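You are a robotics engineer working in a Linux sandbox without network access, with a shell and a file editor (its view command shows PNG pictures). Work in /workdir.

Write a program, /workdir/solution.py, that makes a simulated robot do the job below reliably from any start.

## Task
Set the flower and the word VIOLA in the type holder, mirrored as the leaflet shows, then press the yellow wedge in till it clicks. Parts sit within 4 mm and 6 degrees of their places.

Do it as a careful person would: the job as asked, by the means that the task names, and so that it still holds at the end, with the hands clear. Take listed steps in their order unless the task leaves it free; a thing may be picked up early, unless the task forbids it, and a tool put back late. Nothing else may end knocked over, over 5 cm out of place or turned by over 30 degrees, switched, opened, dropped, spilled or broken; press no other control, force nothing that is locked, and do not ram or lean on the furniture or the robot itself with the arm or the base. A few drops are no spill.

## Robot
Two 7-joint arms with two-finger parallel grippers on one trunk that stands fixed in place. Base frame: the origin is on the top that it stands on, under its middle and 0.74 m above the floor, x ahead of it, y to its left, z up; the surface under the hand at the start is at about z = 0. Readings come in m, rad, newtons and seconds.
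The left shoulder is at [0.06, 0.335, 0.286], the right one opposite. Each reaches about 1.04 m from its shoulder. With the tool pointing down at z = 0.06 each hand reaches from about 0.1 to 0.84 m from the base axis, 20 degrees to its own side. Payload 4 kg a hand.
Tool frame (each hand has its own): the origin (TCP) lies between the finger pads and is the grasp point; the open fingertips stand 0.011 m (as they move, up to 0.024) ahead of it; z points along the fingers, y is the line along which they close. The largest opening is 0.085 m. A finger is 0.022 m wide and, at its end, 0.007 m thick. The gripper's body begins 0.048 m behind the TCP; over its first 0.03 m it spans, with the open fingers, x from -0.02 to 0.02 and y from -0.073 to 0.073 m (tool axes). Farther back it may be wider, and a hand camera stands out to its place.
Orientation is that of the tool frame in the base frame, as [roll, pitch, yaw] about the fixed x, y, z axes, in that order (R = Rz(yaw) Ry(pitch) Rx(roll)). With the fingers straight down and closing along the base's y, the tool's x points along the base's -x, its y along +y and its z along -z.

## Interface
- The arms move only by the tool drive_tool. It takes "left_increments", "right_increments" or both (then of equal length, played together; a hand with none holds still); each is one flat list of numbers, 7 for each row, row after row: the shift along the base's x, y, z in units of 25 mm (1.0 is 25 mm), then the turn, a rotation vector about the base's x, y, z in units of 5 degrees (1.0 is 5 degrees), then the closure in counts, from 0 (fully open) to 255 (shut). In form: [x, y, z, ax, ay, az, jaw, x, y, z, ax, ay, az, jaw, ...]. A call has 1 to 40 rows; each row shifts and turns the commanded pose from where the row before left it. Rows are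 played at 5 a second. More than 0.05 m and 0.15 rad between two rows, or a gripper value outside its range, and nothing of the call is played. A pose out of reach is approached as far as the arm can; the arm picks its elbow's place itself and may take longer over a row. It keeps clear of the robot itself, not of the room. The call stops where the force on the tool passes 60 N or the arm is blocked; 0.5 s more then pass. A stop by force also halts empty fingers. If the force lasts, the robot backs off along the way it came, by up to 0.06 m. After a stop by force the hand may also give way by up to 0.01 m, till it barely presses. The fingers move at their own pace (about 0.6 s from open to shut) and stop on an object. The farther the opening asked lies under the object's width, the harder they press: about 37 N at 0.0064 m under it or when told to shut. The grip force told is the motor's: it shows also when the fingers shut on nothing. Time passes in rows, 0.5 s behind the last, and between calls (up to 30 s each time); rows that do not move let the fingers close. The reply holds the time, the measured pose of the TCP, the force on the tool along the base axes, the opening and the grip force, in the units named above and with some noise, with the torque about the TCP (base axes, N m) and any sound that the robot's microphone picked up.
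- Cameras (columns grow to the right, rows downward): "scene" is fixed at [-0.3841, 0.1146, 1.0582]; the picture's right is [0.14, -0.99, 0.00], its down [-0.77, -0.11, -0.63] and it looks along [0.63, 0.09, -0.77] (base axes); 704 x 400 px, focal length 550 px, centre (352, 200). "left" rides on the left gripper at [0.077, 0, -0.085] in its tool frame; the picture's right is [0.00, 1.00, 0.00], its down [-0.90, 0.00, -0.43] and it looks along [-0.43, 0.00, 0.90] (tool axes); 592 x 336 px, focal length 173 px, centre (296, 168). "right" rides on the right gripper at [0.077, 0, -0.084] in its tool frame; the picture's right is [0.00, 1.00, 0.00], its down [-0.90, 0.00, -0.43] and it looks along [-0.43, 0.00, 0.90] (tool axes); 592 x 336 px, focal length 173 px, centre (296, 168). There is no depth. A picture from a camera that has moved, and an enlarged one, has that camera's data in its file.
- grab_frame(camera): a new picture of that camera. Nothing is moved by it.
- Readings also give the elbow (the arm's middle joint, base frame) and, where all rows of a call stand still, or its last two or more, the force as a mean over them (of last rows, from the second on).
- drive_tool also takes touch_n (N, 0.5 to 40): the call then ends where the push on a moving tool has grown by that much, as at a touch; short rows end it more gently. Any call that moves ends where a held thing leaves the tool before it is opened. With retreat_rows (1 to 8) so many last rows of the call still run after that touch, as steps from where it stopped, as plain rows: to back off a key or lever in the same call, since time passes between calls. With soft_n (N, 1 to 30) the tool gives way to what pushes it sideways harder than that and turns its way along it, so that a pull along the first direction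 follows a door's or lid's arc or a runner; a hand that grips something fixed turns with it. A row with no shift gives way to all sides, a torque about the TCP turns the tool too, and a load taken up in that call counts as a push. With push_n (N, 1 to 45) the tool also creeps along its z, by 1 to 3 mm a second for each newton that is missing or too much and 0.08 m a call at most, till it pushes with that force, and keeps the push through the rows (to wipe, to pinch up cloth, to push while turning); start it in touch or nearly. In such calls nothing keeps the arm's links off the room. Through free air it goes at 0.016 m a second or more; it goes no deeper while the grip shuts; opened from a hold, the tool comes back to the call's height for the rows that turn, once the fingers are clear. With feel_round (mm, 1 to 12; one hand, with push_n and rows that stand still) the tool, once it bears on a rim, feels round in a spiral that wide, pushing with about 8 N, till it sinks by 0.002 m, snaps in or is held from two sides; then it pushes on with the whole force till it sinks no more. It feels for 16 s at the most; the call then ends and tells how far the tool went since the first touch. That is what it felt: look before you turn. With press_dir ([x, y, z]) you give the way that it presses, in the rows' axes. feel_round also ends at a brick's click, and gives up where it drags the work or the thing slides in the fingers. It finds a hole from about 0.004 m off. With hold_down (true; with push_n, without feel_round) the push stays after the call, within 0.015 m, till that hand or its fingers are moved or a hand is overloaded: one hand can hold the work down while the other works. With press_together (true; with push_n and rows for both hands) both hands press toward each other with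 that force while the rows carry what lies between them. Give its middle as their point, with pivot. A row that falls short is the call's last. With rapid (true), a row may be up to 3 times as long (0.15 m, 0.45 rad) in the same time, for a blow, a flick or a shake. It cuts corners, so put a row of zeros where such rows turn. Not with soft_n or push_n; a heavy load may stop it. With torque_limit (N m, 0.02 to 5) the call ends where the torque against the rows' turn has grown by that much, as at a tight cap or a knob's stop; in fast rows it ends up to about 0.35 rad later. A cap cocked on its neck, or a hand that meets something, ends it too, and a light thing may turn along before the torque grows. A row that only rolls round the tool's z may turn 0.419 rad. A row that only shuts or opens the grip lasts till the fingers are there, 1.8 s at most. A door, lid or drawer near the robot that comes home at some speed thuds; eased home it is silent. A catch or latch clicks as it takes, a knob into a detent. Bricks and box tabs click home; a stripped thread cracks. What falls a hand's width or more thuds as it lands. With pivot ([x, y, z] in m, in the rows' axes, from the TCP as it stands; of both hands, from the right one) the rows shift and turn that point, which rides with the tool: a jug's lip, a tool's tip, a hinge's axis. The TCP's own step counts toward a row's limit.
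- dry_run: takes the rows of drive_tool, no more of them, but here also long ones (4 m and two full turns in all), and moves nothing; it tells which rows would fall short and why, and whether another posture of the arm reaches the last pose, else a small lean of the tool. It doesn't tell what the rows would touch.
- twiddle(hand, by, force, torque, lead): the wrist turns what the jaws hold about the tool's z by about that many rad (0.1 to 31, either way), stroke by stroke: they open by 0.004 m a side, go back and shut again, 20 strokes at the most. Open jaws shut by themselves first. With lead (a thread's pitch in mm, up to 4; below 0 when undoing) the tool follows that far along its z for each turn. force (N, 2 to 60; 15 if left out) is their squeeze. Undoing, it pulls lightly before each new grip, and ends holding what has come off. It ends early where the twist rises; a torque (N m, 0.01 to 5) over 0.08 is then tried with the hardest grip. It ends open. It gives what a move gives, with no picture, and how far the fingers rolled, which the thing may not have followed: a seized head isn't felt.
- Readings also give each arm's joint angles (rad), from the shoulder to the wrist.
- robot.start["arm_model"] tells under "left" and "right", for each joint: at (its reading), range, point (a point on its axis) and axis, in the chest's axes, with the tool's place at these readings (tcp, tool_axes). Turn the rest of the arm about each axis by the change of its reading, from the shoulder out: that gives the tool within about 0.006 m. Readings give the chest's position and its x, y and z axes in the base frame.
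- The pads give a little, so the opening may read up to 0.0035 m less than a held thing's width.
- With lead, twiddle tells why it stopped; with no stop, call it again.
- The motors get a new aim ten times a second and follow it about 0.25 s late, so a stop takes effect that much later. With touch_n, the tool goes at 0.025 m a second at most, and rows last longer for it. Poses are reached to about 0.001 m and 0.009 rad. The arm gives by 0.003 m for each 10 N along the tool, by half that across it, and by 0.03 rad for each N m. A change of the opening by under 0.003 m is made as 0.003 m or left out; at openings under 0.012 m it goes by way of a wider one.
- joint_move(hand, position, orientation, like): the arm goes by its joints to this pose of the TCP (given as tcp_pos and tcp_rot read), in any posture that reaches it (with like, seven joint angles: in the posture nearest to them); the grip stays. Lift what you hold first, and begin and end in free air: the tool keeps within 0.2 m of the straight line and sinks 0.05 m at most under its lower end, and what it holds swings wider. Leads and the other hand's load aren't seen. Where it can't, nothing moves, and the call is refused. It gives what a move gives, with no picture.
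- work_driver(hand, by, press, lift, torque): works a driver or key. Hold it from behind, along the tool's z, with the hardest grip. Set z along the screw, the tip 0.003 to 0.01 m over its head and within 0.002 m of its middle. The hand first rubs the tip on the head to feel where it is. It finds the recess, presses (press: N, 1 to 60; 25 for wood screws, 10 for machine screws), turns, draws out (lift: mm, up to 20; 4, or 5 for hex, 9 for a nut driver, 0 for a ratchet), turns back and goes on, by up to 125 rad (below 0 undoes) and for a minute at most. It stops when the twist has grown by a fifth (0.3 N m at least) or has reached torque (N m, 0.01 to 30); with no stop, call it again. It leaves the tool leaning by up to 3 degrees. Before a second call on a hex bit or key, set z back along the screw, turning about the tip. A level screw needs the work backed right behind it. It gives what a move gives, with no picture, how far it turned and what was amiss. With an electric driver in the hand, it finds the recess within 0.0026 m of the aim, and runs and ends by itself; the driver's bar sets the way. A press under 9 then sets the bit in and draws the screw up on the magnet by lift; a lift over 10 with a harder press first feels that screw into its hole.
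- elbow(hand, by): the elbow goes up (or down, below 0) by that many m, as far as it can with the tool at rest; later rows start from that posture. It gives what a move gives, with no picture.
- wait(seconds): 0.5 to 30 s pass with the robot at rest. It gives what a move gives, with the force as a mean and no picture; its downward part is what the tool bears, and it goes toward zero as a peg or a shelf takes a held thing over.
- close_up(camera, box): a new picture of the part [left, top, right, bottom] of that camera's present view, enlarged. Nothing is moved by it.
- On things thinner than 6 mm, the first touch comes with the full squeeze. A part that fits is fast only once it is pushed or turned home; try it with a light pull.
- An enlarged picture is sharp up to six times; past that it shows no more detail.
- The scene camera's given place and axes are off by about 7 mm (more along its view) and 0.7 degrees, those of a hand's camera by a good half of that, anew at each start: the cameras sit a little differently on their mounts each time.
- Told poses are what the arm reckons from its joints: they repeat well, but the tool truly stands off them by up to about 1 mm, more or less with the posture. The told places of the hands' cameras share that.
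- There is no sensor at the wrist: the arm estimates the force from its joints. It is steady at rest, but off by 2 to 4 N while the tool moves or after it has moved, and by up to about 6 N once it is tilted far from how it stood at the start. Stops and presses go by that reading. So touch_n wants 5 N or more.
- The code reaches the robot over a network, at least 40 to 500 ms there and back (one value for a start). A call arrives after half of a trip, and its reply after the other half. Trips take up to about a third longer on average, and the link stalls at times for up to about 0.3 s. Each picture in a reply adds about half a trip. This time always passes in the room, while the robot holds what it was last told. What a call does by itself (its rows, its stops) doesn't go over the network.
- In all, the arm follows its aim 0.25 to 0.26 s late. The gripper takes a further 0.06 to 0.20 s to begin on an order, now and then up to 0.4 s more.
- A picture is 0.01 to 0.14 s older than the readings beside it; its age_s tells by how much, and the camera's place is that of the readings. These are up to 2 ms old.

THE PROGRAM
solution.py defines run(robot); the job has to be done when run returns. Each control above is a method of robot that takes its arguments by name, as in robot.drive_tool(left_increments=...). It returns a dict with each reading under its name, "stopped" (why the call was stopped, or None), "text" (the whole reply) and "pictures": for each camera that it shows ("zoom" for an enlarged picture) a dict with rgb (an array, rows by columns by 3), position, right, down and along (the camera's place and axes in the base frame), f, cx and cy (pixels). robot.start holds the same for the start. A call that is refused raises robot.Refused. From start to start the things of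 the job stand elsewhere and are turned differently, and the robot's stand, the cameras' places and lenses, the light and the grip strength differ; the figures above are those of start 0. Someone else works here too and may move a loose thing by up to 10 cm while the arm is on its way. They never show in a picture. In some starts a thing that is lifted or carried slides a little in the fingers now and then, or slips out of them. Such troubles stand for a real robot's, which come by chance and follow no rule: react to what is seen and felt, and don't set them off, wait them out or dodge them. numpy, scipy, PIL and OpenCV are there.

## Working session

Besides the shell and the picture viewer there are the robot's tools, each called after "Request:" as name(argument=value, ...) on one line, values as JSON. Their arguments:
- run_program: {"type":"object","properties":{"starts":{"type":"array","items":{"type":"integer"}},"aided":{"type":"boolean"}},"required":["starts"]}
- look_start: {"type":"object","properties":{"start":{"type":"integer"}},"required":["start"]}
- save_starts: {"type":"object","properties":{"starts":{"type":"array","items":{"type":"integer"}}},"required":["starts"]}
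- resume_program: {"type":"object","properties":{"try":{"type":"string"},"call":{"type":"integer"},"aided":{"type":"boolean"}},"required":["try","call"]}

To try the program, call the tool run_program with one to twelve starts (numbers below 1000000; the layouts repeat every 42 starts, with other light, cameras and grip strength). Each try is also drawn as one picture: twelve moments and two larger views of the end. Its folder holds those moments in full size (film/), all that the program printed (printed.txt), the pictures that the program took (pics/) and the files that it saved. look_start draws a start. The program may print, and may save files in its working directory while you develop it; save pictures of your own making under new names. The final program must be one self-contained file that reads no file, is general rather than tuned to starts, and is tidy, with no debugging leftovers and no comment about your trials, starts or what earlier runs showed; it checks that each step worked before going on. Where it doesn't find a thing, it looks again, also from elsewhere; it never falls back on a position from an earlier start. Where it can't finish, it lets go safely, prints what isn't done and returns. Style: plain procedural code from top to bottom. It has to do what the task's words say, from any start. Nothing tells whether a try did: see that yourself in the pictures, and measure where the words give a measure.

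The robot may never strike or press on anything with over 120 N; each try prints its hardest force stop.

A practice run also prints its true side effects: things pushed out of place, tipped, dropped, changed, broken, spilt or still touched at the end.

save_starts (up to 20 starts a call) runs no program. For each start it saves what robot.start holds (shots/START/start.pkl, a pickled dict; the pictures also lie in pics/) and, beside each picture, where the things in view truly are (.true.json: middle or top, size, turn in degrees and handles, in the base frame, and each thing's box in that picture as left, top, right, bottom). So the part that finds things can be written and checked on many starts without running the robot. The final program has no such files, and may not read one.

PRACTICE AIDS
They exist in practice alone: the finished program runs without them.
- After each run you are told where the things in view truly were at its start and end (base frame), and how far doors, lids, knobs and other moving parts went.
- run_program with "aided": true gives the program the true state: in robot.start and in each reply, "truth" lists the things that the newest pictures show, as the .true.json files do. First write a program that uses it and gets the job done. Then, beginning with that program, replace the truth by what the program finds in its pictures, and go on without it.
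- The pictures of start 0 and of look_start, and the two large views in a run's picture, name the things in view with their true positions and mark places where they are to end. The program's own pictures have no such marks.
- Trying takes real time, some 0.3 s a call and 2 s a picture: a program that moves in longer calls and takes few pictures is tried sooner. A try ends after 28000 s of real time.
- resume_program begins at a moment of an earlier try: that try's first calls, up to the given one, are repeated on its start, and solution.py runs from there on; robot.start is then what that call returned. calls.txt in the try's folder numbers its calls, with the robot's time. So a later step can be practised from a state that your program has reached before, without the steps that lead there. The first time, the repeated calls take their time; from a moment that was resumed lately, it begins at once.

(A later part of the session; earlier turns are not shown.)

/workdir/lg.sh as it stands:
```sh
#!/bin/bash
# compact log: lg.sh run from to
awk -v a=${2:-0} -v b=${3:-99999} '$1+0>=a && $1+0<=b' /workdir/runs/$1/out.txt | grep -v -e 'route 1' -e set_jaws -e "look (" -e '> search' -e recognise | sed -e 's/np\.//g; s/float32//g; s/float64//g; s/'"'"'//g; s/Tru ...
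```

```bash
cd /workdir; ls; python sm.py 023 | sed -E 's/>inspect( ok\([^)]*\)){7}/>inspect7/' | cut -c1-2500
```

```text
a.txt
b.txt
build.sh
calib.py
calib2.py
chk.py
dev.py
ed.py
explib.py
kin.py
kin0.py
lg.sh
m.png
m2.png
o1.txt
o2.txt
padfit.py
pics
plane.py
runs
shots
sm.py
solution.py
src
start0
t1.py
t10.py
t2.py
t20.py
t21.py
t22.py
t23.py
t24.py
t25.py
t26.py
t27.py
t28.py
t3.py
t4.py
t5.py
t6.py
t7.py
t8.py
t9.py
tmp
tools.py
v1.py
v10.py
v11.py
v12.py
v2.py
v3.py
v4.py
v5.py
v6.py
v7.py
v8.py
v9.py
023_start42  fr0:-0.7/0.0 Vr0:-0.6/-0.65
  102:I[r 0] >FORCEDROP h33.3 noseat 121:[rx 0 BLIND45] >put_aside h1.0 >review >inspect ok(-0.0) ok(-0.45) 159:[lx -40>50] h1.7 197:[r 0] h-1.0 ok(-0.0)
  242:O[r 0] >FORCEDROP h33.0 noseat 262:[rx 0 BLIND45] >put_aside h1.0 >review >inspect ok(-0.0) ok(-0.67) ok(0.2) 294:[lx -40>50] h2.6 331:[l -10] h-0.5 ok(0.0) Lr-10:-0.6/0.34 Ar0:-1.4/0.0
  440:w[l -40>50] h2.2 484:[l 10] >FORCEDROP h32.4 noseat 504:[lx 15 BLIND45] >put_aside h1.1 >review >inspect ok(-0.0) ok(-0.46) ok(0.41) ok(-0.01) ok(-0.45) MISFIT(-5.62) notravel MISFIT(-6.31) NOFIT MISFIT(-5.48) notravel MISFIT(-6.38) NOFIT MISFIT(-5.78) NOFIT
  595:A[lx 0 BLIND45] >put_aside h1.0 >review >inspect ok(-0.0) ok(-0.46) ok(0.42) ok(-0.01) ok(-0.0) 632:[l 0] h0.4 ok(0.0)
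  665:w[lx 50>-40] notake 682:[l 10] notake 690:[lx 50>-40] h-0.1 728:[l 0] h1.4 ok(0.0) >press_wedge {['heard: snap']} >inspect7 >let_go END t775.8 cpu63
023_start43 
  30:f[l 0] >FORCEDROP h32.9 noseat 87:[lx 0 BLIND45] >put_aside h1.4 >review >inspect 121:[l -40>50] notake 140:[rx 0>0] h-0.5 187:[lx -40>50] slid(0.0,-2.5,-0) h0.6 241:[l 0] h-0.6 ok(0.0) Vr20:0.1/-0.61 Il0:-0.6/-0.0 Ol0:-0.7/-0.0 Lr0:-0.2/-0.0
  453:A[r 0] >FORCEDROP h33.3 noseat 491:[l -40>50] h3.1 543:[l -40>50] h3.0 586:[r 0] notake 603:[r 0] h-1.0 ok(0.33)
  636:w[rx 10>10] h0.1 675:[r 50>-40] REFUSED h-1.1 726:[r 0] >FORCEDROP h33.1 noseat 760:[rx 0 BLIND45] >put_aside h-1.7 >review >inspect ok(0.17) ok(-0.34) ok(-0.18) ok(0.27) ok(0.27) ok(-0.36) 802:[r 50>-40] REFUSED REFUSED h-0.9 861:[l 0] h0.7 ok(0.0) >press_wedge {['heard: snap']} >inspect7 >let_go END t921.9 cpu77
023_start45  fr0:-0.0/-0.0 Vr0:0.1/-0.0 Ir0:-0.4/-0.33 Ol0:-0.8/0.0 Ll0:0.2/0.0 Al-10:-0.2/0.0
  260:w[l -40>50] h6.0 298:[r 0] >FORCEDROP h32.5 noseat 332:[rx 40>40] h-0.2 364:[lx -40>50] h2.3 415:[r 0] h2.7 ok(0.0) >press_wedge {['heard: snap']} >inspect7 >let_go END t478.2 cpu33
023_start47  fl0:-0.6/0.0
  86:V[r 0] >FORCEDROP h32.7 noseat 129:[lx 0 BLIND45] >put_aside h1.1 >review >inspect ok(0.05) 171:[rx -40>50] h0.9 221:[l 0] h0.4 ok(-0.65) Ir0:-0.6/-0.33 Or0:-0.2/-0.64
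  347:L[r 0] slid(-0.0,2.5,-0) h2.3 ok(-0.32) Al0:-0.6/0.33
  428:w[l -40>50] SLIP notravel nodown 453:[l -40>50] h1.8 499:[r 0] >FORCEDROP h32.8 noseat 531:[r 0>0] h-0.1 569:[l 50>-40] DQ h-0.9 626:[r 0] h0.6 ok(0.0) >press_wedge {['heard: snap']} >inspect7 >let_go END t682.0 cpu62
023_start48  fr0:0.8/0.0 Vr0:-0.5/0.33
  105:I[r 0] >FORCEDROP h33.2 noseat 125:[rx 0 BLIND45] >put_aside h-1.4 >review >inspect ok(-0.0) ok(-0.67) 163:[lx 0>0] h-0.2 203:[lx -40>50] h2.1 235:[r 0] h-0.1 ok(0.0)
  279:O[l 10] >FORCEDROP h33.2 noseat 310:[rx 0 BLIND45] notake 327:[rx 0 BLIND45] >put_aside h1.2 >review >inspect ok(0.24) ok(-0.0) ok(-0.68) 363:[lx 50>-40] notake 380:[lx 50>-40] h-0.2 414:[l -10] h-0.1 ok(0.35) Lr0:0.4/0.0
  484:A[r 0] notake 494:[r 0] notake 511:[rx 0 BLIND45] notake 528:[rx 0 BLIND45] >put_aside >let_go >put_aside END t559.7 cpu49
023_start51 
  29:f[l 0] >FORCEDROP h32.6 noseat 83:[lx 0 BLIND45] >put_aside h0.6 >review >inspect 116:[l 0] h-0.7 ok(0.0)
  159:V[r 0] >FORCEDROP h33.1 noseat 202:[rx 0 BLIND45] NOFIT >put_aside h0.8 >review >inspect ok(-0.01) 241:[r -40>50] h1.2 289:[r 0] h-1.2 ok(-0.33)
  327:I[l 0] >FORCEDROP h33.1 noseat 359:[lx 0>0] h0.0 392:[r -40>50] h1.3 440:[l 0] h-0.8 ok(-0.32) Ol-20:-0.3/-0.0
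  516:L[l 0] >FORCEDROP h33.2 noseat 550:[l -40>50] h0.9 599:[l 0] notake 605:[l 0] h0.3 ok(-0.33)
  638:A[l 0] >FORCEDROP h33.3 noseat 667:[rx 0 BLIND45] DQ >put_aside h1.3 >review >inspect ok(-0.01) ok(-0.37) ok(0.33) ok(-0.02) ok(-0.67) 712:[r 0] h-1.4 ok(0.33)
  750:w[r 50>-40] h-1.0 797:[r 0] h0.5 ok(0.0) >press_wedge {['heard: snap']} >inspect7 >let_go END t852.1 cpu74
023_start55 
  26:f[l 0] >FORCEDROP h33.4 noseat 67:[lx 0 BLIND45] >put_aside h1.1 >review >inspect 96:[lx -40>50] h1.6 135:[l 0] notake 141:[l 0] h-0.8 ok(-0.0) Vr0:-0.7/-0.0 Ir10:-0.1/0.0
  248:O[r 0] >FORCEDROP h33.0 noseat 269:[rx 0>0] h-0.6 298:[l -40>50] notake 320:[l 50>-40] notake 331:[lx -40>50] notake 344:[rx 0>0] notake 358:[lx -40>50] notake 369:[rx 0>0] notake 382:[lx -40>50] notake 393:[rx 0>0] notake 405:[lx -40>50] notake 417:[rx 0>0] notake 429:[lx -40>50] notake 441:[rx 0>0] notake 453:[lx -40>50] h2.6 490:[lx -40>50] h1.1 531:[r 0] h-0.8 ok(0.33) Lr0:3.0/-0.65
  611:A[r 10] slid(0.0,-7.5,3) >FORCEDROP h32.7 noseat 642:[rx 0 BLIND45] >put_aside h-0.4 >review >inspect ok(-0.34) ok(0.27) ok(-0.45) ok(-0.11) ok(-0.37) 671:[r 0] h-0.3 ok(-0.0)
  706:w[rx 0>0] SLIP notake 722:[rx 0>0] h-0.2 746:[r -40>50] REFUSED slid(-3.0,-0.5,0) h1.0 782:[r 10] >FORCEDROP h33.0 noseat 806:[l -40>50] h0.3 849:[r 0] h0.8 ok(0.0) >press_wedge {['heard: snap']} >inspect7 >let_go END t901.2 cpu95
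023_start57 
  24:f[r 0] >FORCEDROP h32.8 noseat 59:[rx 0 BLIND45] >put_aside h2.0 >review >inspect 85:[r 0] notake 105:[r 10] notake 116:[r 0] h-0.9 ok(0.0) Vr0:-0.7/-0.0
  186:I[r 0] >FORCEDROP h33.3 noseat 210:[rx 0 BLIND45] >put_aside h1.3 >review >inspect ok(-0.12) ok(-0.76) 238:[rx -40>50] h1.2 276:[rx -40>50] h1.1 315:[r 0] h-0.9 ok(-0.33)
  348:O[r 0] >FORCEDROP h32.7 noseat 366:[rx 0 BLIND45] >put_aside h1.4 >review >inspect ok(-0.13) ok(-0.13) ok(-0.85) 394:[r -40>50] notake 406:[lx 50>-40] h0.0 452:[r 0] h-0.2 ok(-0.0) Lr0:-0.5/-0.0 Ar0:-0.8/-0.33
  538:w[l 50>-40] DQ h-1.0 586:[r 0] h0.4 ok(0.0) >press_wedge {['heard: snap']} >inspect7 >let_go END t636.1 cpu66
```

```bash
cd /workdir; cat src/i_work.py
```

```text
# ---------------------------------------------------------------- handling the parts

def holding():
    """Whether the part is still between the fingers."""
    if JOB.held is None:
        return False
    gap, grip = gap_of(JOB.held.hand), JOB.held.grip
    return (6 * MM if grip.blind else grip.width - 5 * MM) < gap < grip.width + 5 * MM


def approach(hand, posture, low):
    """Take a hand to its posture over a pose; where it cannot get there and down, that pose is barred to it."""
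    if park(other_hand(hand)) and travel(hand, posture) and in_reach(hand, low):
        return True
    if JOB.held is None or holding():
        JOB.barred.append((hand, low))
    return False


def look_again(hand, name):
    """Measure a part and its neighbours anew from close by; tells whether the part is still there."""
    middle = JOB.places.pop(name)[:3, 3]
    near = {other: JOB.places.pop(other) for other, pose in list(JOB.places.items()) if np.linalg.norm(pose[:3, 3] - middle) < 0.065}
    view = look_at(hand, middle, 0.17)
    if on_holder(middle):
        refit_holder(view)
    identify_round(view, middle, 0.07)
    JOB.places = {**near, **JOB.places}
    return name in JOB.places


def take(name, move):
    """Pick a part up as planned, unless it lies otherwise than was thought."""
    hand, gap = move.hand, move.grip.width + PLAY
    set_jaws(hand, gap)
    if not approach(hand, move.first, move.start @ move.grip.pose) or not look_again(hand, name):
        return False
    pose = min(twins(name, JOB.places[name]), key=lambda twin: apart(twin, move.start)[1])
    distance, angle = apart(pose, move.start)
    low = (move.start if move.grip.blind else pose) @ move.grip.pose
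    moved = distance > 4 * MM if move.grip.blind else distance > 12 * MM or angle > 10 * DEG
    if moved or finger_room(name, low, move.grip) < 1 * MM:
        return False
    drive(hand, shifted(low, PLUNGE * UP))
    if drive(hand, low, 5 * MM, touch_n=7) < 3 * MM:
        set_jaws(hand, 0)
        JOB.held = SimpleNamespace(hand=hand, name=name, grip=move.grip, pose=np.linalg.inv(move.grip.pose))
    JOB.misses = 0 if holding() else JOB.misses + 1
    if holding():
        del JOB.places[name]
    else:
        JOB.barred.append((hand, low))
        JOB.held = None
        set_jaws(hand, gap)
    retreat(hand, low)
    return holding()


def measure_held():
    """See how the held part sits between the pads, since it may have slid or turned."""
    held = JOB.held
    taken = tool_pose(held.hand) @ np.linalg.inv(held.grip.pose)
    view = look_at(held.hand, taken[:3, 3], 0.085)
    aside, down, turn = grid(np.arange(-6, 6.1, 0.5) * MM, np.arange(-4, 14.1, 0.5) * MM, np.arange(-24, 25, 3) * DEG).reshape(-1, 3).T
    hinge = view.tool[:3, 1]
    trials = pose_of(Rotation.from_rotvec(np.outer(turn, hinge)).as_matrix() @ taken[:3, :3],
                     taken[:3, 3] + np.outer(aside, np.cross(hinge, UP)) - np.outer(down, UP))
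    handicaps = np.abs(aside) / (1.2 * MM) + np.abs(down) / (3 * MM) + np.abs(turn) / (5 * DEG)
    best = best_on_edges(view, visible_edges(view, held.name, taken), trials, 0.4 * MM / pixel_size(view, taken[:3, 3]), handicaps)
    held.pose = between(view.tool, best)
    JOB.share = agreement(view, held.name, best), between(taken, best)


def lower(goal):
    """Bring the held part straight down to a pose until it bears on something; tells how far above the pose it is."""
    hand, low = JOB.held.hand, goal @ np.linalg.inv(JOB.held.pose)
    drive(hand, shifted(low, PLUNGE * UP))
    if holding():
        drive(hand, shifted(low, -9 * MM * UP), 3 * MM, touch_n=6)
    return tool_pose(hand)[2, 3] - low[2, 3]


def release():
    """Open the jaws a little and lift the hand clear."""
    hand = JOB.held.hand
    set_jaws(hand, JOB.held.grip.width + PLAY)
    JOB.held = None
    retreat(hand, JOB.aims[hand])


def set_down(move):
    """Put the held part on the table as planned; tells whether that was done."""
    name = JOB.held.name
    if not approach(move.hand, move.second, move.goal @ move.grip.pose) or not holding():
        return False
    if not move.grip.blind:
        measure_held()
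    height = lower(move.goal)
    if holding() and height < 20 * MM:
        release()
        if not move.grip.blind:
            JOB.places[name] = move.goal
        return True
    if holding():
        JOB.barred.append((move.hand, move.goal @ move.grip.pose))
    retreat(move.hand, move.goal @ move.grip.pose)
    return False


def put_aside():
    """Put the held part on any free spot of the table."""
    hand, name, grip = JOB.held.hand, JOB.held.name, JOB.held.grip
    here = SimpleNamespace(hand=hand, grip=grip, pose=None, joints=joints_of(hand)[None], costs=np.zeros(1))
    rests = sorted((turn for turn in resting_turns() if suits(grip, turn)), key=lambda turn: turn[2] @ grip.pose[:3, 2])[:1]
    for spot in free_spots(name, tool_pose(hand)[:3, 3])[:24:3]:
        move = min(drops(name, here, rests, spot), key=lambda move: move.cost, default=None)
        if not holding() or (move and set_down(move)):
            return


def check_holder(hand):
    """Measure the holder anew from above it; tells whether it is where it was."""
    return refit_holder(look(hand, (120, 25, 472, 225)))


def seat(move):
    """Lower the held part into the channel and slide it up to its neighbour; tells whether it was left there."""
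    hand, name, slot = move.hand, JOB.held.name, slot_of(JOB.held.name)
    if not approach(hand, move.second, move.goal @ move.grip.pose):
        return False
    standoff = 0 if name == 'wedge' else STANDOFF
    for nudge in np.array([(0, 0, 0), (-1, 0, 0), (0, 1, 0), (0, -1, 0), (1, 0, 0)]) * 1.5 * MM:
        if not holding():
            return False
        measure_held()
        if not check_holder(hand):
            JOB.doubt = True
            return False
        tips = apply(np.linalg.inv(JOB.held.pose), np.array([(-PAD, 0, TIP), (PAD, 0, TIP)]))
        if tips[:, 2].min() + HALF[name][2] < 8 * MM or (JOB.set and tips[:, 0].max() > HALF[name][0] + 3 * MM):
            return False
        JOB.clicked = False
        height = lower(JOB.holder @ shifted(slot, nudge - (standoff, 0, 0)))
        if holding() and height < (8 * MM if name == 'wedge' else 5.5 * MM):
            if name != 'wedge':
                drive(hand, shifted(tool_pose(hand), 0.7 * MM * UP))
                drive(hand, shifted(JOB.aims[hand], (standoff + 8 * MM) * JOB.holder[:3, 0]), 1 * MM, touch_n=6)
            release()
            return True
        retreat(hand, move.goal @ move.grip.pose)
    JOB.barred.append((hand, move.goal @ move.grip.pose))
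    JOB.doubt = True
    return False


def offset_of(view, name, least):
    """How far a block is seen off its slot, along and across the channel.

    It is infinite if the block is turned round, or if less than the given share of it shows the right colour.
    """
    slot, line = JOB.holder @ slot_of(name), JOB.set
    guesses = [(name, slot @ pose_of(about(2, turn))) for turn in ([0] if name in REVERSIBLE else [0, np.pi])]
    JOB.set = [other for other in line if other != name]
    pose = matches(view, slot[:3, 3], guesses, 6 * MM, 0.3 * MM)[0][2]
    JOB.set = line
    seen_top, due_top = (apply(either, HALF[name] * UP)[0] for either in (pose, slot))
    offset = (on_plane(view, project(view, seen_top), due_top) - due_top) @ slot[:3, :2]
    JOB.share = agreement(view, name, pose), *(offset / MM)
    return offset if agreement(view, name, pose) > least and apart(slot, pose)[1] < 1 else np.full(2, np.inf)


def seen_set(view, name, least):
    """Whether a picture shows a part in its slot.

    The holder's place along the channel is first taken from the block before it, or from the first block itself.
    """
    along = offset_of(view, LINE[max(LINE.index(name) - 1, 0)], least)[0]
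    if np.isfinite(along):
        JOB.holder = shifted(JOB.holder, along * JOB.holder[:3, 0])
    if name == 'wedge':
        top = apply(JOB.holder @ slot_of(name), grid((-5, 0, 5), (-11, 0, 11), [15]).reshape(-1, 3) * MM)
        JOB.share = sample(materials(view) == YELLOW, project(view, top)).mean(), 0, 0
        return sample(materials(view) == YELLOW, project(view, top)).mean() > 0.85
    return np.abs(offset_of(view, name, least)).max() < 3.3 * MM


def inspect():
    """Look at the line from above; gives those of the parts set so far that are not seen in their slots."""
    wrong = list(JOB.set)
    for view in lookouts():
        close = look_at(view.hand, JOB.holder[:3, 3], 0.3)
        if refit_holder(close):
            wrong = [name for name in wrong if not seen_set(close, name, 0.4)]
        if not wrong:
            break
    return wrong


def review():
    """After a mishap at the holder, find it anew and take back the last blocks that are no longer in place."""
    if not any(find_holder(view) for view in lookouts()):
        raise Trouble('the type holder is not to be seen')
    wrong = inspect()
    while JOB.set and JOB.set[-1] in wrong:
        JOB.set.pop()
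    JOB.doubt = False


def next_move(name):
    """A planned move for a part that lies flat on the table, else a rescue; or None."""
    if on_holder(JOB.places[name][:3, 3]):
        return plan_rescue(name)
    return plan_rescue(name) or plan(name) if JOB.misses > 1 else plan(name) or plan_rescue(name)


def set_line():
    """Move part after part, each as often as needed, till all are seen in their slots; gives the hand used last."""
    hand, fresh_starts = None, 4
    for _ in range(90):
        if JOB.doubt:
            review()
        name = LINE[len(JOB.set)]
        search(name, hand)
        move = next_move(name)
        if move is None:
            if not fresh_starts:
                raise Trouble(f'the {name} cannot be reached')
            hand, fresh_starts, JOB.barred = None, fresh_starts - 1, []
            del JOB.places[name]
            continue
        hand = move.hand
        if take(name, move):
            if move.grip.blind:
                JOB.doubt = True
            elif not move.sets:
                set_down(move)
            elif seat(move) and seen_set(look_at(hand, move.goal[:3, 3], 0.16), name, 0.65):
                JOB.set.append(name)
        if holding():
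            put_aside()
        if holding():
            break
        if len(JOB.set) == len(LINE):
            return hand
        JOB.held = None
    raise Trouble(f'the {name} could not be set')


def press_wedge(hand):
    """Press on the wedge with the shut fingers, harder each time, till it clicks."""
    top = JOB.holder @ shifted(slot_of('wedge'), HALF['wedge'][2] * UP)
    for force in (20, 28, 36, 40):
        set_jaws(hand, 0)
        rotation = JOB.aims[hand][:3, :3]
        lowest = TIP * rotation[:, 2] - PAD * np.clip(10 * rotation[2, 0], -1, 1) * rotation[:, 0]
        touch = pose_of(rotation, top[:3, 3] - 1 * MM * top[:3, 0] - lowest)
        drive(hand, shifted(touch, 0.01 * UP))
        drive(hand, shifted(touch, -0.025 * UP), 2 * MM, touch_n=force)
        rise(hand, touch[2, 3] + 0.02)
        if JOB.clicked:
            return
    raise Trouble('the wedge did not click')


def let_go():
    """Put down whatever is still held and take both hands away."""
    if holding():
        put_aside()
    if holding():
        hand = JOB.held.hand
        drive(hand, shifted(JOB.aims[hand], -JOB.aims[hand][2, 3] * UP), 5 * MM, touch_n=6)
        release()
    for hand in HANDS + HANDS:
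        park(hand)
    for hand in HANDS:
        set_jaws(hand, OPEN)


def run(robot):
    start = robot.start
    vars(JOB).update(robot=robot, reading=start, closure=dict.fromkeys(HANDS, 0), mounts=dict.fromkeys(HANDS, MOUNT), tints={},
                     arms={hand: read_arm(start['arm_model'][hand], start['chest position']) for hand in HANDS},
                     to_wall=np.ones(CELLS), to_tall=-np.ones(CELLS), back=np.zeros(3), holder=None, doubt=False, places={}, set=[], barred=[],
                     misses=0, held=None, clicked=False)
    JOB.aims = {hand: tool_pose(hand) for hand in HANDS}
    JOB.parked = {hand: robot_solids(hand, PARK) for hand in HANDS}
    try:
        survey()
        press_wedge(set_line())
        wrong = inspect()
        print('Not seen in place: ' + ', '.join(wrong) if wrong else 'The line is set and the wedge has clicked.')
    except Trouble as trouble:
        print(f'Not done, because {trouble}. Still to set: {", ".join(name for name in LINE if name not in JOB.set) or "nothing"}.')
    let_go()
```

```bash
cd /workdir; W=220 ./lg.sh 023_start48 470 560; cat src/z_dev.py
```

```text
 470.1 travel (r, True, [1.19, 0.88, -0.0, 1.06, 0.0, 1.2, -0.38], (287.9 242.1 131.8|180.0 0.2 47.0)) 
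 470.1 measure_held ([0.86, (0.5 0.0 1.0|-0.0 0.0 0.0)], TE(0.1 1.0|0.0) z110.0) 
 470.1 fit_holder (True, [0.72, 6.28], (271.4 225.5 0.0|0.0 -0.0 -133.6), TE(0.4 0.5|0.4) z14.0) 
 476.1 drive (r, z42.0, err, [-0.0, 0.3, 9.4], F, [0.5, 1.0, 0.1], gap, 0.0281, STOP, {touch_n: 6}) 
 476.1 lower 0.4 
 480.2 drive (r, z52.1, err, [5.4, 4.5, 0.5], F, [2.4, 2.7, -0.6], gap, 0.0281, STOP, {touch_n: 6}) 
 483.6 seat True 
 483.6 seen_set (L, True, [0.88, 0.0, 0.3], TE(1.1 1.3|0.4) z14.0) 
 483.6 next_move (A, right, sets, 28, 0, 0, (306.2 156.3 11.8|-0.0 -0.0 76.9), (298.8 254.3 28.0|0.0 -0.0 -133.6), 1.4) 
 483.6 travel (l, True, [0.0, -0.3, 0.0, 1.2, 0.0, 1.7, 0.0], (341.5 328.9 618.2|-179.9 -30.9 -0.1)) 
 486.9 travel (r, True, [1.1, 0.73, -0.0, 1.42, 0.0, 0.99, 0.24], (306.1 154.9 115.8|-179.9 -0.1 76.8)) 
 486.9 identify [307.0, 158.0] False None [(A, (307.1 158.0 11.8|0.0 0.0 77.3), 0.87, TE(0.1 2.0|-0.7) z13.0)]
 491.1 drive (r, z35.8, err, [0.1, 0.6, 9.9], F, [1.5, 0.2, 0.2], gap, 0.0373, STOP, {touch_n: 7}) 
 493.5 take (A, False) 
 493.5 next_move (A, right, sets, 28, 0, 0, (307.1 158.0 11.8|0.0 0.0 77.3), (298.8 254.3 28.0|0.0 -0.0 -133.6), 1.6) 
 493.5 travel (l, True, [0.0, -0.3, 0.0, 1.2, 0.0, 1.7, 0.0], (341.5 328.9 618.2|-179.9 -30.9 -0.1)) 
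 503.9 travel (r, True, [1.27, 0.75, 0.3, 1.42, -0.24, 1.01, -2.71], (306.7 156.6 115.5|179.8 0.0 -102.5)) 
 503.9 identify [306.0, 156.0] False None [(A, (306.3 155.7 11.8|-0.0 -0.0 77.9), 0.86, TE(-0.7 -0.3|-0.1) z13.0)]
 508.4 drive (r, z35.8, err, [-0.0, 0.4, 5.3], F, [1.0, 0.7, 0.7], gap, 0.0373, STOP, {touch_n: 7}) 
 510.7 take (A, False) 
 510.7 next_move (A, right, BLIND, 45, 0, 0, (306.3 155.7 11.8|0.0 -0.0 -133.6), (306.3 155.7 11.8|0.0 -0.0 -133.6), -11.7) 
 512.8 travel (l, True, [0.0, -0.3, 0.0, 1.2, 0.0, 1.7, 0.0], (341.5 328.9 618.2|-179.9 -30.9 -0.1)) 
 522.0 travel (r, True, [1.27, 0.76, 0.3, 1.44, -0.24, 0.98, -0.1], (306.6 155.4 105.5|179.9 -0.1 46.2)) 
 522.0 identify [307.0, 157.0] False None [(A, (307.5 157.6 11.8|0.0 0.0 77.5), 0.9, TE(0.5 1.6|-0.5) z13.0)]
 525.6 drive (r, z25.3, err, [-0.2, 0.8, 23.0], F, [-0.3, 1.4, 0.1], gap, 0.0541, STOP, {touch_n: 7}) 
 528.0 take (A, False) 
 528.0 next_move (A, right, BLIND, 45, 0, 0, (307.5 157.6 11.8|0.0 -0.0 -133.6), (307.5 157.6 11.8|0.0 -0.0 -133.6), -13.0) 
 528.0 travel (l, True, [0.0, -0.3, 0.0, 1.2, 0.0, 1.7, 0.0], (341.5 328.9 618.2|-179.9 -30.9 -0.1)) 
 534.2 travel (r, True, [1.27, 0.76, 0.3, 1.43, -0.24, 0.99, -1.67], (307.2 157.5 104.8|180.0 0.0 -43.4)) 
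 534.2 identify [307.0, 157.0] False None [(A, (307.4 156.0 11.8|0.0 -0.0 77.8), 0.87, TE(0.4 -0.0|-0.2) z13.0)]
 538.4 drive (r, z25.3, err, [-0.5, 1.0, 2.1], F, [0.3, 3.1, 5.2], gap, 0.0541, , {touch_n: 7}) 
 542.1 take (A, True) 
 542.1 > put_aside ()
 542.1 > let_go ()
 542.1 > put_aside ()
 546.9 drive (r, z0.0, err, [-0.4, -0.1, 26.5], F, [0.0, 2.1, 0.9], gap, 0.0216, STOP, {touch_n: 6}) 
 550.5 travel (l, True, [0.0, -0.3, 0.0, 1.2, 0.0, 1.7, 0.0], (341.5 328.9 618.2|-179.9 -30.9 -0.1)) 
 550.5 route 2 
 557.1 travel (r, True, [0.0, -0.3, 0.0, 1.2, 0.0, 1.7, 0.0], (341.2 -329.0 617.9|179.8 -31.0 0.2)) 
 557.1 travel (l, True, [0.0, -0.3, 0.0, 1.2, 0.0, 1.7, 0.0], (341.5 328.9 618.2|-179.9 -30.9 -0.1)) 
 557.1 travel (r, True, [0.0, -0.3, 0.0, 1.2, 0.0, 1.7, 0.0], (341.2 -329.0 617.9|179.8 -31.0 0.2)) 
 559.7 END cpu 49

# ================= DEV ONLY
import pickle as _pk, time as _tm, warnings as _wn
_wn.simplefilter('ignore',UserWarning)
_LOG=[]; _OUT=None
_NM={'flower':'flower block','wedge':'yellow wedge','holder':'type holder',**{c:f'letter {c.lower()} block' for c in 'VIOLATF'}}
def dbg(*a):
    if _OUT: print('%6.1f'%JOB.reading['t'],*a,file=_OUT,flush=True)
def _wrap(name,show=None,pre=None):
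    f=globals()[name]
    def g(*a,**k):
        if pre: dbg('>',name,pre(*a,**k))
        t=_tm.process_time(); r=f(*a,**k)
        if show:
            try: dbg(name,show(r,*a,**k),'cpu %.1f'%(_tm.process_time()-t) if _tm.process_time()-t>2 else '')
            except Exception as e: dbg(name,'dbgerr',repr(e))
        return r
    globals()[name]=g
def _ps(T):
    if T is None: return None
    return '(%.1f %.1f %.1f|%.1f %.1f %.1f)'%(*(T[:3,3]*1000),*Rotation.from_matrix(T[:3,:3]).as_euler('xyz',degrees=True))
def _pv(T):
    return '(%.1f %.1f %.1f|%.1f %.1f %.1f)'%(*(T[:3,3]*1000),*Rotation.from_matrix(T[:3,:3]).as_rotvec(degrees=True))
def _tr(name,pose):
    t=_TR.get(_NM[name])
    if t is None or pose is None: return ''
    yaw=(np.degrees(np.arctan2(pose[1,1],pose[0,1]))-90-t['yaw']+90)%180-90
    return 'TE(%.1f %.1f|%.1f) z%.1f'%(*((pose[:2,3]-t['centre'][:2])*1000),yaw,t['centre'][2]*1000)
def _look(r,hand,box=None):
    r.truth=_TR.copy(); r.t=JOB.reading['t']; r.gap=gap_of(hand); r.name='%d%s'%(len(_LOG),hand[0]); r.reading={k:v for k,v in JOB.reading.items() if k.startswith(('left','right')) or k=='t'}
    r.ctx={k:_pk.loads(_pk.dumps(getattr(JOB,k,None))) for k in ('places','holder','set','held')}; r.who=_who(); _LOG.append(r); return r.name,r.who
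def _who():
    import sys; f=sys._getframe(); n=[]
    while f: n.append(f.f_code.co_name); f=f.f_back
    return [x for x in n if x not in ('g','_who','_look','look','look_at')][0]
_TR={}
class _Rob:
    def __init__(s,r): s._r=r
    def __getattr__(s,n):
        f=getattr(s._r,n)
        if n in('start','Refused'): return f
        def g(**k):
            try: r=f(**k)
            except s._r.Refused as e: dbg('REFUSED',n,e); raise
            if 'truth' in r and r.get('pictures'): _TR.clear(); _TR.update({t['name']:t for t in r['truth']})
            ex=[l[:170] for l in r['text'].split('\n') if 'joints allow' not in l and 'times; it has' not in l and 'every row is' not in l and 'changed by as much' not in l and 'taken' not in l and l and not l.startswith(('left_','right_','t:','chest','truth'))]
            if ex: dbg('   TEXT',n,ex)
            if n=='joint_move':
                dq=np.array(r[k['hand']+'_joint angles'])-k['like']
                if np.abs(dq).max()>0.15: dbg('   DQ',dq.round(2))
            return r
        return g
def _tilt(T): return round(np.degrees(np.arccos(min(1,-T[2,2])))*np.sign(T[2,0]))
def _sh(): return [_pv(x) if np.ndim(x)==2 else round(float(x),2) for x in JOB.share]
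_wrap('look',_look)
_wrap('drive',lambda r,h,goal,*a,**k:(h[0],'z%.1f'%(goal[2,3]*1000),'err',((tool_pose(h)-goal)[:3,3]*1000).round(1).tolist(),'F',JOB.reading[h+'_contact_force'],'gap',gap_of(h),'STOP' if JOB.reading['stopped'] else '',k))
_wrap('set_jaws',lambda r,h,g:(h[0],round(g*1000,1),gap_of(h),JOB.reading[h+'_finger_force']))
_wrap('travel',lambda r,h,q:(h[0],r,q.round(2).tolist(),_ps(tool_pose(h))))
_wrap('route',lambda r,h,q,a:None if r is None else len(r))
_wrap('calibrate',lambda r,h:(h,r,_pv(between(MOUNT,JOB.mounts[h]))))
_wrap('next_move',lambda m,n:'NOPLAN' if m is None else (n,m.hand,'sets' if m.sets else 'BLIND' if m.grip.blind else 'STAGE',round(m.grip.width*1000),_tilt(m.start@m.grip.pose),_tilt(m.goal@m.grip.pose),_ps(m.start),_ps(m.goal),round(float(m.cost),1)))
_wrap('take',lambda r,n,m:(n,r))
_wrap('seat',lambda r,m:r)
_wrap('set_down',lambda r,m:r)
_wrap('lower',lambda r,g:round(r*1000,1))
_wrap('measure_held',lambda r:(_sh(),_tr(JOB.held.name,tool_pose(JOB.held.hand)@JOB.held.pose)))
_wrap('fit_holder',lambda r,*a:(r,_sh(),_ps(JOB.holder),_tr('holder',JOB.holder)))
_wrap('seen_set',lambda r,v,n,l:(n,bool(r),_sh(),_tr('holder',JOB.holder)))
_wrap('recognise',lambda r,v,p,k:(r[1],len(k),round(r[0]*1e6),round(float(agreement(v,r[1],r[2])),2),round(float(fit_part(v,r[1],r[2],np.zeros(6))[1]),2)))
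_ident=identify
def identify(view,point,yellow):
    old=dict(JOB.places); r=_ident(view,point,yellow)
    dbg('identify',(point[:2]*1000).round().tolist(),yellow,r,[(n,_ps(p),round(float(agreement(view,n,p)),2),_tr(n,p)) for n,p in JOB.places.items() if old.get(n) is not p])
    return r
for _n in ('put_aside','review','inspect','let_go','press_wedge','search'): _wrap(_n,None,lambda *a:a)
_DROP=True
_lower=lower; _dropped=set()
def lower(goal):
    name=JOB.held.name; rng=np.random.default_rng(int(JOB.robot.start['pictures']['scene']['rgb'].sum())%100000+LINE.index(name))
    if _DROP and name not in _dropped and on_holder(goal[:3,3]) and rng.random()<0.45:
        _dropped.add(name); hand=JOB.held.hand; low=goal@np.linalg.inv(JOB.held.pose)
        drive(hand,shifted(low,np.r_[rng.normal(0,0.006,2),rng.uniform(0.04,0.08)])); dbg('> FORCEDROP')
        set_jaws(hand,JOB.held.grip.width+0.008); set_jaws(hand,0)
    return _lower(goal)
_run=run
def run(robot):
    global _OUT
    _OUT=open('out.txt','w')
    try: _run(_Rob(robot))
    finally: dbg('END cpu',round(_tm.process_time())); _pk.dump((_LOG,robot.start,{k:v for k,v in vars(JOB).items() if k!='robot'}),open('log.pkl','wb'))
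```

```bash
cd /workdir; cat src/h_plan.py src/g_search.py
```

```text
# ---------------------------------------------------------------- planning a move

def slot_of(name):
    """Where a part is to end, in the holder's frame; the wedge goes into the middle of what is left."""
    face = STOP - sum(2 * HALF[other][0] for other in LINE[:LINE.index(name)])
    return pose_of(position=((face - STOP) / 2 if name == 'wedge' else face - HALF[name][0], 0, FLOOR + HALF[name][2]))


def twins(name, pose):
    """The poses that look the same as this one; of a fallen block the face is not to be relied on."""
    return [pose, pose @ pose_of(about(2, np.pi))] if name in REVERSIBLE or turns_needed(pose) else [pose]


def turns_needed(pose):
    """How many quarter turns a part is from standing upright."""
    return round(1 - pose[2, 2])


@lru_cache(maxsize=None)
def grips_of(name):
    """The ways to hold a part, each with the tool's pose in the part's frame.

    The pads stay clear of any face that the part may rest on. In a grip that is to set the part,
    they also stay above the holder's walls and off the neighbour.
    """
    half, grips = HALF[name], []
    for across, angle, flip in product((1, 0, 2), np.arange(0, 360, 10) * DEG, (0, np.pi)):
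        rotation = [about(2, 90 * DEG), np.eye(3), about(0, 90 * DEG)][across] @ about(1, angle) @ about(2, flip)
        relief = RELIEF if across == 2 and FACES[name] else 0
        tip, (sin, _, cos) = 6 * MM * rotation[:, 2] + relief / 2 * UP, rotation[:, 2] * [1, 1, -1]
        for down in np.vstack([np.eye(3), -np.eye(3)]):
            if down @ rotation[:, 2] > np.cos(51 * DEG):
                tip -= down * max(tip @ down + PAD * abs(down @ rotation[:, 0]) + 2 * MM - abs(down @ half), 0)
        sets = across == 1 and cos > np.cos(31 * DEG)
        if sets:
            overhang = PAD * cos + 11.5 * MM * max(-sin, 0) / cos + (3 * MM if name == 'wedge' else 1 * MM)
            tip = np.array([0 if name == LINE[0] else min(half[0] - overhang, 0), 0, 12.5 * MM + PAD * abs(sin) - half[2]])
        pose = pose_of(rotation, tip - TIP * rotation[:, 2])
        pad = apply(pose, grid(np.arange(-10.5, 11), [0], np.arange(-10, 23)).reshape(-1, 3) * MM)
        area = (np.abs(pad) < half).all(1).sum()
        if area > 35:
            grips.append(SimpleNamespace(pose=pose, width=2 * half[across] + relief, sets=sets, blind=False,
                                         cost=max(130 - area, 0) / 80))
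    return grips


def suits(grip, pose):
    """Whether a grip comes from above, with level jaws and the camera clear of the table, when the part lies so."""
    camera_side, sideways, upward = pose[2, :3] @ grip.pose[:3, :3]
    return abs(sideways) < 0.1 and -upward > np.cos((53 if camera_side > 0 else 43) * DEG)


def obstacles(name):
    return [part_solid(*part) for part in known_parts() if part[0] != name] + holder_solids(-1.5 * MM)


def finger_room(name, tool, grip):
    """How near the gripper comes to other things on its way straight down to a pose, and as it shuts in a blind grip."""
    balls = np.vstack([tool_balls(gap) for gap in [grip.width + PLAY] + [30 * MM, 10 * MM] * grip.blind])
    centres = apply(tool, balls[:, :3]) + np.arange(0, 0.04, 0.006)[:, None, None] * UP
    return (gaps_to(obstacles(name), centres) - balls[:, 3]).min()


def stance(hand, name, pose, grip):
    """The postures, with their costs, from which a hand can come straight down on a part; or None."""
    low, gap = pose @ grip.pose, grip.width + PLAY
    if any(hand == who and np.less(apart(low, where), (0.012, 5 * DEG)).all() for who, where in JOB.barred):
        return None
    room = finger_room(name, low, grip)
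    high = postures(hand, above(low)) if room > 1.5 * MM else []
    if len(high) == 0:
        return None
    halfway = settle(hand, high, shifted(low, PLUNGE * UP))[0]
    down, there = settle(hand, halfway, low)
    way = np.vstack([high, halfway, down])
    slack = joint_room(hand, way).reshape(3, -1).min(0)
    free = clearance(hand, way, gap, -1, JOB.parked[other_hand(hand)]).reshape(3, -1).min(0)
    good = there & (slack > 0.06) & (free > 0) & (np.abs(down - high).max(1) < 0.6)
    lean = np.arccos(np.clip(-low[2, 2], -1, 1)) * (1.5 if low[2, 0] < 0 else 1)
    shoulder, elbow = link_frames(hand, down)[:, (1, 3), 2, 3].T
    costs = (4 * np.maximum(0.3 - slack, 0) + 30 * np.maximum(0.03 - free, 0) - 2 * (elbow - shoulder - 0.42)
             + lean + grip.cost + 150 * max(6 * MM - room, 0) * (not (grip.sets and pose[2, 3] > 0.025)))
    return SimpleNamespace(hand=hand, grip=grip, pose=pose, joints=high[good], costs=costs[good]) if good.any() else None


def link(pick, drop):
    """The cheapest move made of a stance to take a part and one to put it down."""
    costs = ((pick.costs + 0.1 * np.abs(pick.joints - joints_of(pick.hand)).sum(1))[:, None] + drop.costs
             + 0.15 * np.abs(pick.joints[:, None] - drop.joints).sum(2))
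    i, j = np.unravel_index(costs.argmin(), costs.shape)
    return SimpleNamespace(hand=pick.hand, grip=pick.grip, start=pick.pose, goal=drop.pose, first=pick.joints[i],
                           second=drop.joints[j], cost=costs[i, j], sets=False)


def picks(name, pose, wanted):
    """The stances for taking a part, with the hands and grips that are wanted."""
    for hand, grip, twin in product(HANDS, grips_of(name), twins(name, pose)):
        if (grip.sets or twin is pose) and suits(grip, twin) and wanted(hand, grip):
            yield from filter(None, [stance(hand, name, twin, grip)])


def righter_rests(grip, pose):
    return [turn for turn in resting_turns() if turns_needed(turn) < turns_needed(pose) and suits(grip, turn)]


def free_spots(name, near):
    """Spots of bare table with room all round, the handiest first."""
    spots = grid(np.arange(0.2, 0.61, 0.05), np.arange(-0.5, 0.51, 0.05), [0]).reshape(-1, 3)
    room = np.min([gaps_to(obstacles(name), spots), on_map(JOB.to_thing, spots) + 0.03, on_map(JOB.to_tall, spots) - 0.05,
                   on_map(JOB.to_edge, spots)], 0)
    detour = np.linalg.norm(spots - near, axis=1) + np.linalg.norm(spots - JOB.holder[:3, 3], axis=1)
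    return spots[room > 0.07][np.argsort((detour + 2 * np.abs(spots[:, 0] - 0.38))[room > 0.07])]


def drops(name, pick, rests, spot):
    """The moves that take a part to a spot of the table, resting in one of the given ways."""
    for rest, yaw in product(rests, np.arange(0, 360, 30) * DEG):
        pose = pose_of(about(2, yaw) @ rest, spot + height_of(name, rest) * UP)
        drop = stance(pick.hand, name, pose, pick.grip)
        if drop:
            yield link(pick, drop)


def plan(name):
    """The next move of a part: to its slot if that can be done, else to a spot from where it can go on; or None."""
    def useful(pose):
        if turns_needed(pose):
            return picks(name, pose, lambda hand, grip: righter_rests(grip, pose))
        return picks(name, pose, lambda hand, grip: seats.get((hand, id(grip))))

    start, slot = JOB.places[name], JOB.holder @ slot_of(name)
    seats = {(hand, id(grip)): stance(hand, name, slot, grip) for hand in HANDS for grip in grips_of(name) if grip.sets}
    if not any(seats.values()):
        return None
    ways = list(useful(start))
    if ways and not turns_needed(start):
        move = min((link(pick, seats[pick.hand, id(pick.grip)]) for pick in ways), key=lambda move: move.cost)
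        move.sets = True
        return move
    for ways in (ways, picks(name, start, lambda hand, grip: True)):
        ways, options = sorted(ways, key=lambda pick: pick.costs.min())[:6], []
        for spot in free_spots(name, start[:3, 3])[:30:2]:
            moves = [move for pick in ways for move in drops(name, pick, righter_rests(pick.grip, start) or [
                turn for turn in resting_turns() if turn[2] @ pick.pose[2, :3] > 0.9], spot)]
            for move in sorted(moves, key=lambda move: move.cost)[:12]:
                options += [(move.cost + pick.costs.min() + (0 if turns_needed(move.goal) else seats[pick.hand, id(pick.grip)].costs.min()), move)
                            for pick in useful(move.goal)]
            if len({id(move) for _, move in options}) > 12:
                break
        if options:
            return min(options, key=lambda option: option[0])[1]
    return None


def blind_grips(name, pose):
    """Wide grips for a part whose turn is not known, each as deep and as central as the things round it allow.

    The jaws rather shut across the channel; after each miss, the other direction is preferred.
    """
    shifts = sorted(product(range(-12, 13, 3), [0], (-10, -5, -1, 2)), key=lambda shift: abs(shift[0]) + shift[2])
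    for quarter, tilt, width in product(range(4), np.arange(-30, 31, 15) * DEG, (45, 36, 28)):
        for shift in shifts:
            tip = pose_of(about(2, quarter * 90 * DEG)) @ pose_of(about(1, np.pi + tilt), np.multiply(shift, MM))
            grip = SimpleNamespace(pose=tip @ pose_of(position=-TIP * UP), width=width * MM, sets=False, blind=True,
                                   cost=(abs(shift[0]) + shift[2] - width) / 8 + 5 * ((quarter + JOB.misses) % 2))
            if finger_room(name, pose @ grip.pose, grip) > 1.5 * MM:
                yield grip
                break


def plan_rescue(name):
    """A move that only picks up a part which lies askew; or None."""
    pose = pose_of(JOB.holder[:3, :3], JOB.places[name][:3, 3])
    ways = filter(None, (stance(hand, name, pose, grip) for grip in blind_grips(name, pose) for hand in HANDS))
    return min((link(pick, pick) for pick in ways), key=lambda move: move.cost, default=None)
# ---------------------------------------------------------------- finding the parts

def resting_turns():
    """The ways to lie on the table: upright, on each of the four sides, upside down."""
    return [np.eye(3), about(1, -90 * DEG), about(0, 90 * DEG), about(0, np.pi), about(1, 90 * DEG), about(0, -90 * DEG)]


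def resting_point(view, pixel):
    """Where the middle of a part seen at this pixel lies: on the table, in the channel, on its rim or on the line."""
    points = np.array([on_plane(view, pixel, height * MM * UP) for height in (13, 29, 40, 55)])
    below = holder_solids() + [part_solid(name, JOB.holder @ slot_of(name)) for name in JOB.set]
    return points[np.append(gaps_to(below, points[:3]) > 4 * MM, True).argmax()]


def on_holder(point):
    return point[2] > 20 * MM


def strangers(view):
    """Where a picture shows wood or yellow that no known part accounts for: (point, whether yellow)."""
    size, seen = view.pose[2, 3] / view.f, materials(view)
    known = cv2.dilate(sketch_known(np.zeros(seen.shape, np.uint8), view), disc(int(4 * MM / size) + 1))
    rest = cv2.morphologyEx(np.uint8(np.isin(seen, WARM) & (known == 0)), cv2.MORPH_OPEN, disc(int(3 * MM / size)))
    _, labels, stats, middles = cv2.connectedComponentsWithStats(rest)
    beside_table = labels[cv2.dilate(bare_table(view), disc(int(5 * MM / size) + 3)) > 0]
    found = []
    for label in 1 + np.argsort(-stats[1:, cv2.CC_STAT_AREA]):
        blob = labels == label
        depth = cv2.distanceTransform(np.uint8(blob), cv2.DIST_L2, 3)
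        core = np.argwhere(depth >= 0.7 * depth.max())[:, ::-1]
        pixel = core[np.linalg.norm(core - middles[label], axis=1).argmin()] + 0.5
        point = resting_point(view, pixel)
        slant = view.f / np.linalg.norm([*(pixel - view.centre), view.f])
        area = blob.sum() * pixel_size(view, point) ** 2 * slant / MM ** 2
        in_room = pixel_size(view, point) > 0 and on_map(JOB.to_edge, point) > 0.02 and on_map(JOB.to_tall, point) > 0
        thick = depth.max() * pixel_size(view, point) > 4 * MM
        if 120 < area < 5000 and in_room and (thick if on_holder(point) else label in beside_table):
            found.append((point, np.mean(seen[blob] == YELLOW) > 0.4))
    return found


def identify(view, point, yellow):
    """Note which part lies at a point of a close picture, if any does.

    Only a block that has gone missing can lie on its side or face, so that is tried last and for those
    alone. What lies on the holder may be askew in any way; it is taken for the part that is to be set next.
    """
    blocks, turns = [name for name in WIDTHS if name not in JOB.set], resting_turns()
    if on_holder(point):
        name = LINE[len(JOB.set)]
        if yellow == (name == 'wedge'):
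            JOB.places.setdefault(name, pose_of(JOB.holder[:3, :3], point))
        return
    upright = [(name, turns[0]) for name in blocks]
    fallen = [(name, turn) for name in blocks if name in LINE and name not in JOB.places for turn in turns[1:]]
    fits, share = [], 0
    for kinds in [[('wedge', turn) for turn in turns[:4]]] if yellow else [upright, fallen]:
        if kinds and share < 0.72:
            fits.append(recognise(view, point, kinds))
            _, name, pose = max(fits, key=lambda fit: fit[0])
            share = agreement(view, name, pose)
    apart_from_others = gaps_to(obstacles(name), pose[None, :3, 3]) > 1 * MM
    near_enough = apart(JOB.holder, pose)[0] < apart(JOB.holder, JOB.places.get(name, pose))[0] + 0.15
    if share > (0.7 if yellow or turns_needed(pose) else 0.55) and apart_from_others and near_enough:
        JOB.places[name] = pose


def identify_round(view, middle, radius):
    """Note all unknown parts that a close picture shows round a point."""
    tried = []
    for _ in range(8):
        fresh = [(point, yellow) for point, yellow in strangers(view) if np.linalg.norm(point - middle) < radius
                 and all(np.linalg.norm(point - old) > 8 * MM for old in tried)]
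        if not fresh:
            return
        tried.append(fresh[0][0])
        identify(view, *fresh[0])


def scan(view, wanted=lambda point: True):
    """Look closely at each thing in a wide picture that is not yet accounted for."""
    for point, _ in strangers(view):
        if wanted(point) and apart(JOB.holder, pose_of(position=point))[0] < 0.7:
            identify_round(look_at(view.hand, point, 0.14), point, 0.04)


def lookouts():
    """Take the hands to one lookout after the other, and give a wide picture from each."""
    for posture, hand in product(LOOKOUTS, HANDS):
        if park(other_hand(hand)) and travel(hand, posture):
            yield look(hand)


def survey():
    """Calibrate the cameras, map the room, and find the holder and the parts."""
    for hand in HANDS:
        rise(hand, 0.36)
    views = []
    for hand in HANDS + HANDS:
        park(hand)
    for hand in HANDS:
        calibrated = calibrate(hand)
        views.append(look(hand))
        if not travel(hand, LOOKOUTS[0]) or not (calibrated or calibrate(hand)):
            raise Trouble(f'the {hand} camera cannot be calibrated')
        views.append(look(hand))
        learn_tint(views[-1])
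    map_room(views)
    views = views[1::2]
    if not any(find_holder(view) for view in views) and not any(find_holder(view) for view in lookouts()):
        raise Trouble('the type holder is not to be seen')
    for view in views:
        if apart(view.tool, tool_pose(view.hand))[0] < 0.01:
            scan(view, lambda point: view.hand == 'right' or point[1] > 0)


def search(name, hand):
    """Find a part whose place is not known: from where the hand is, then from the lookouts."""
    if name not in JOB.places and hand:
        scan(look(hand))
    views = lookouts()
    while name not in JOB.places:
        view = next(views, None)
        if view is None:
            raise Trouble(f'the {name} is not to be seen')
        find_holder(view)
        scan(view)
```

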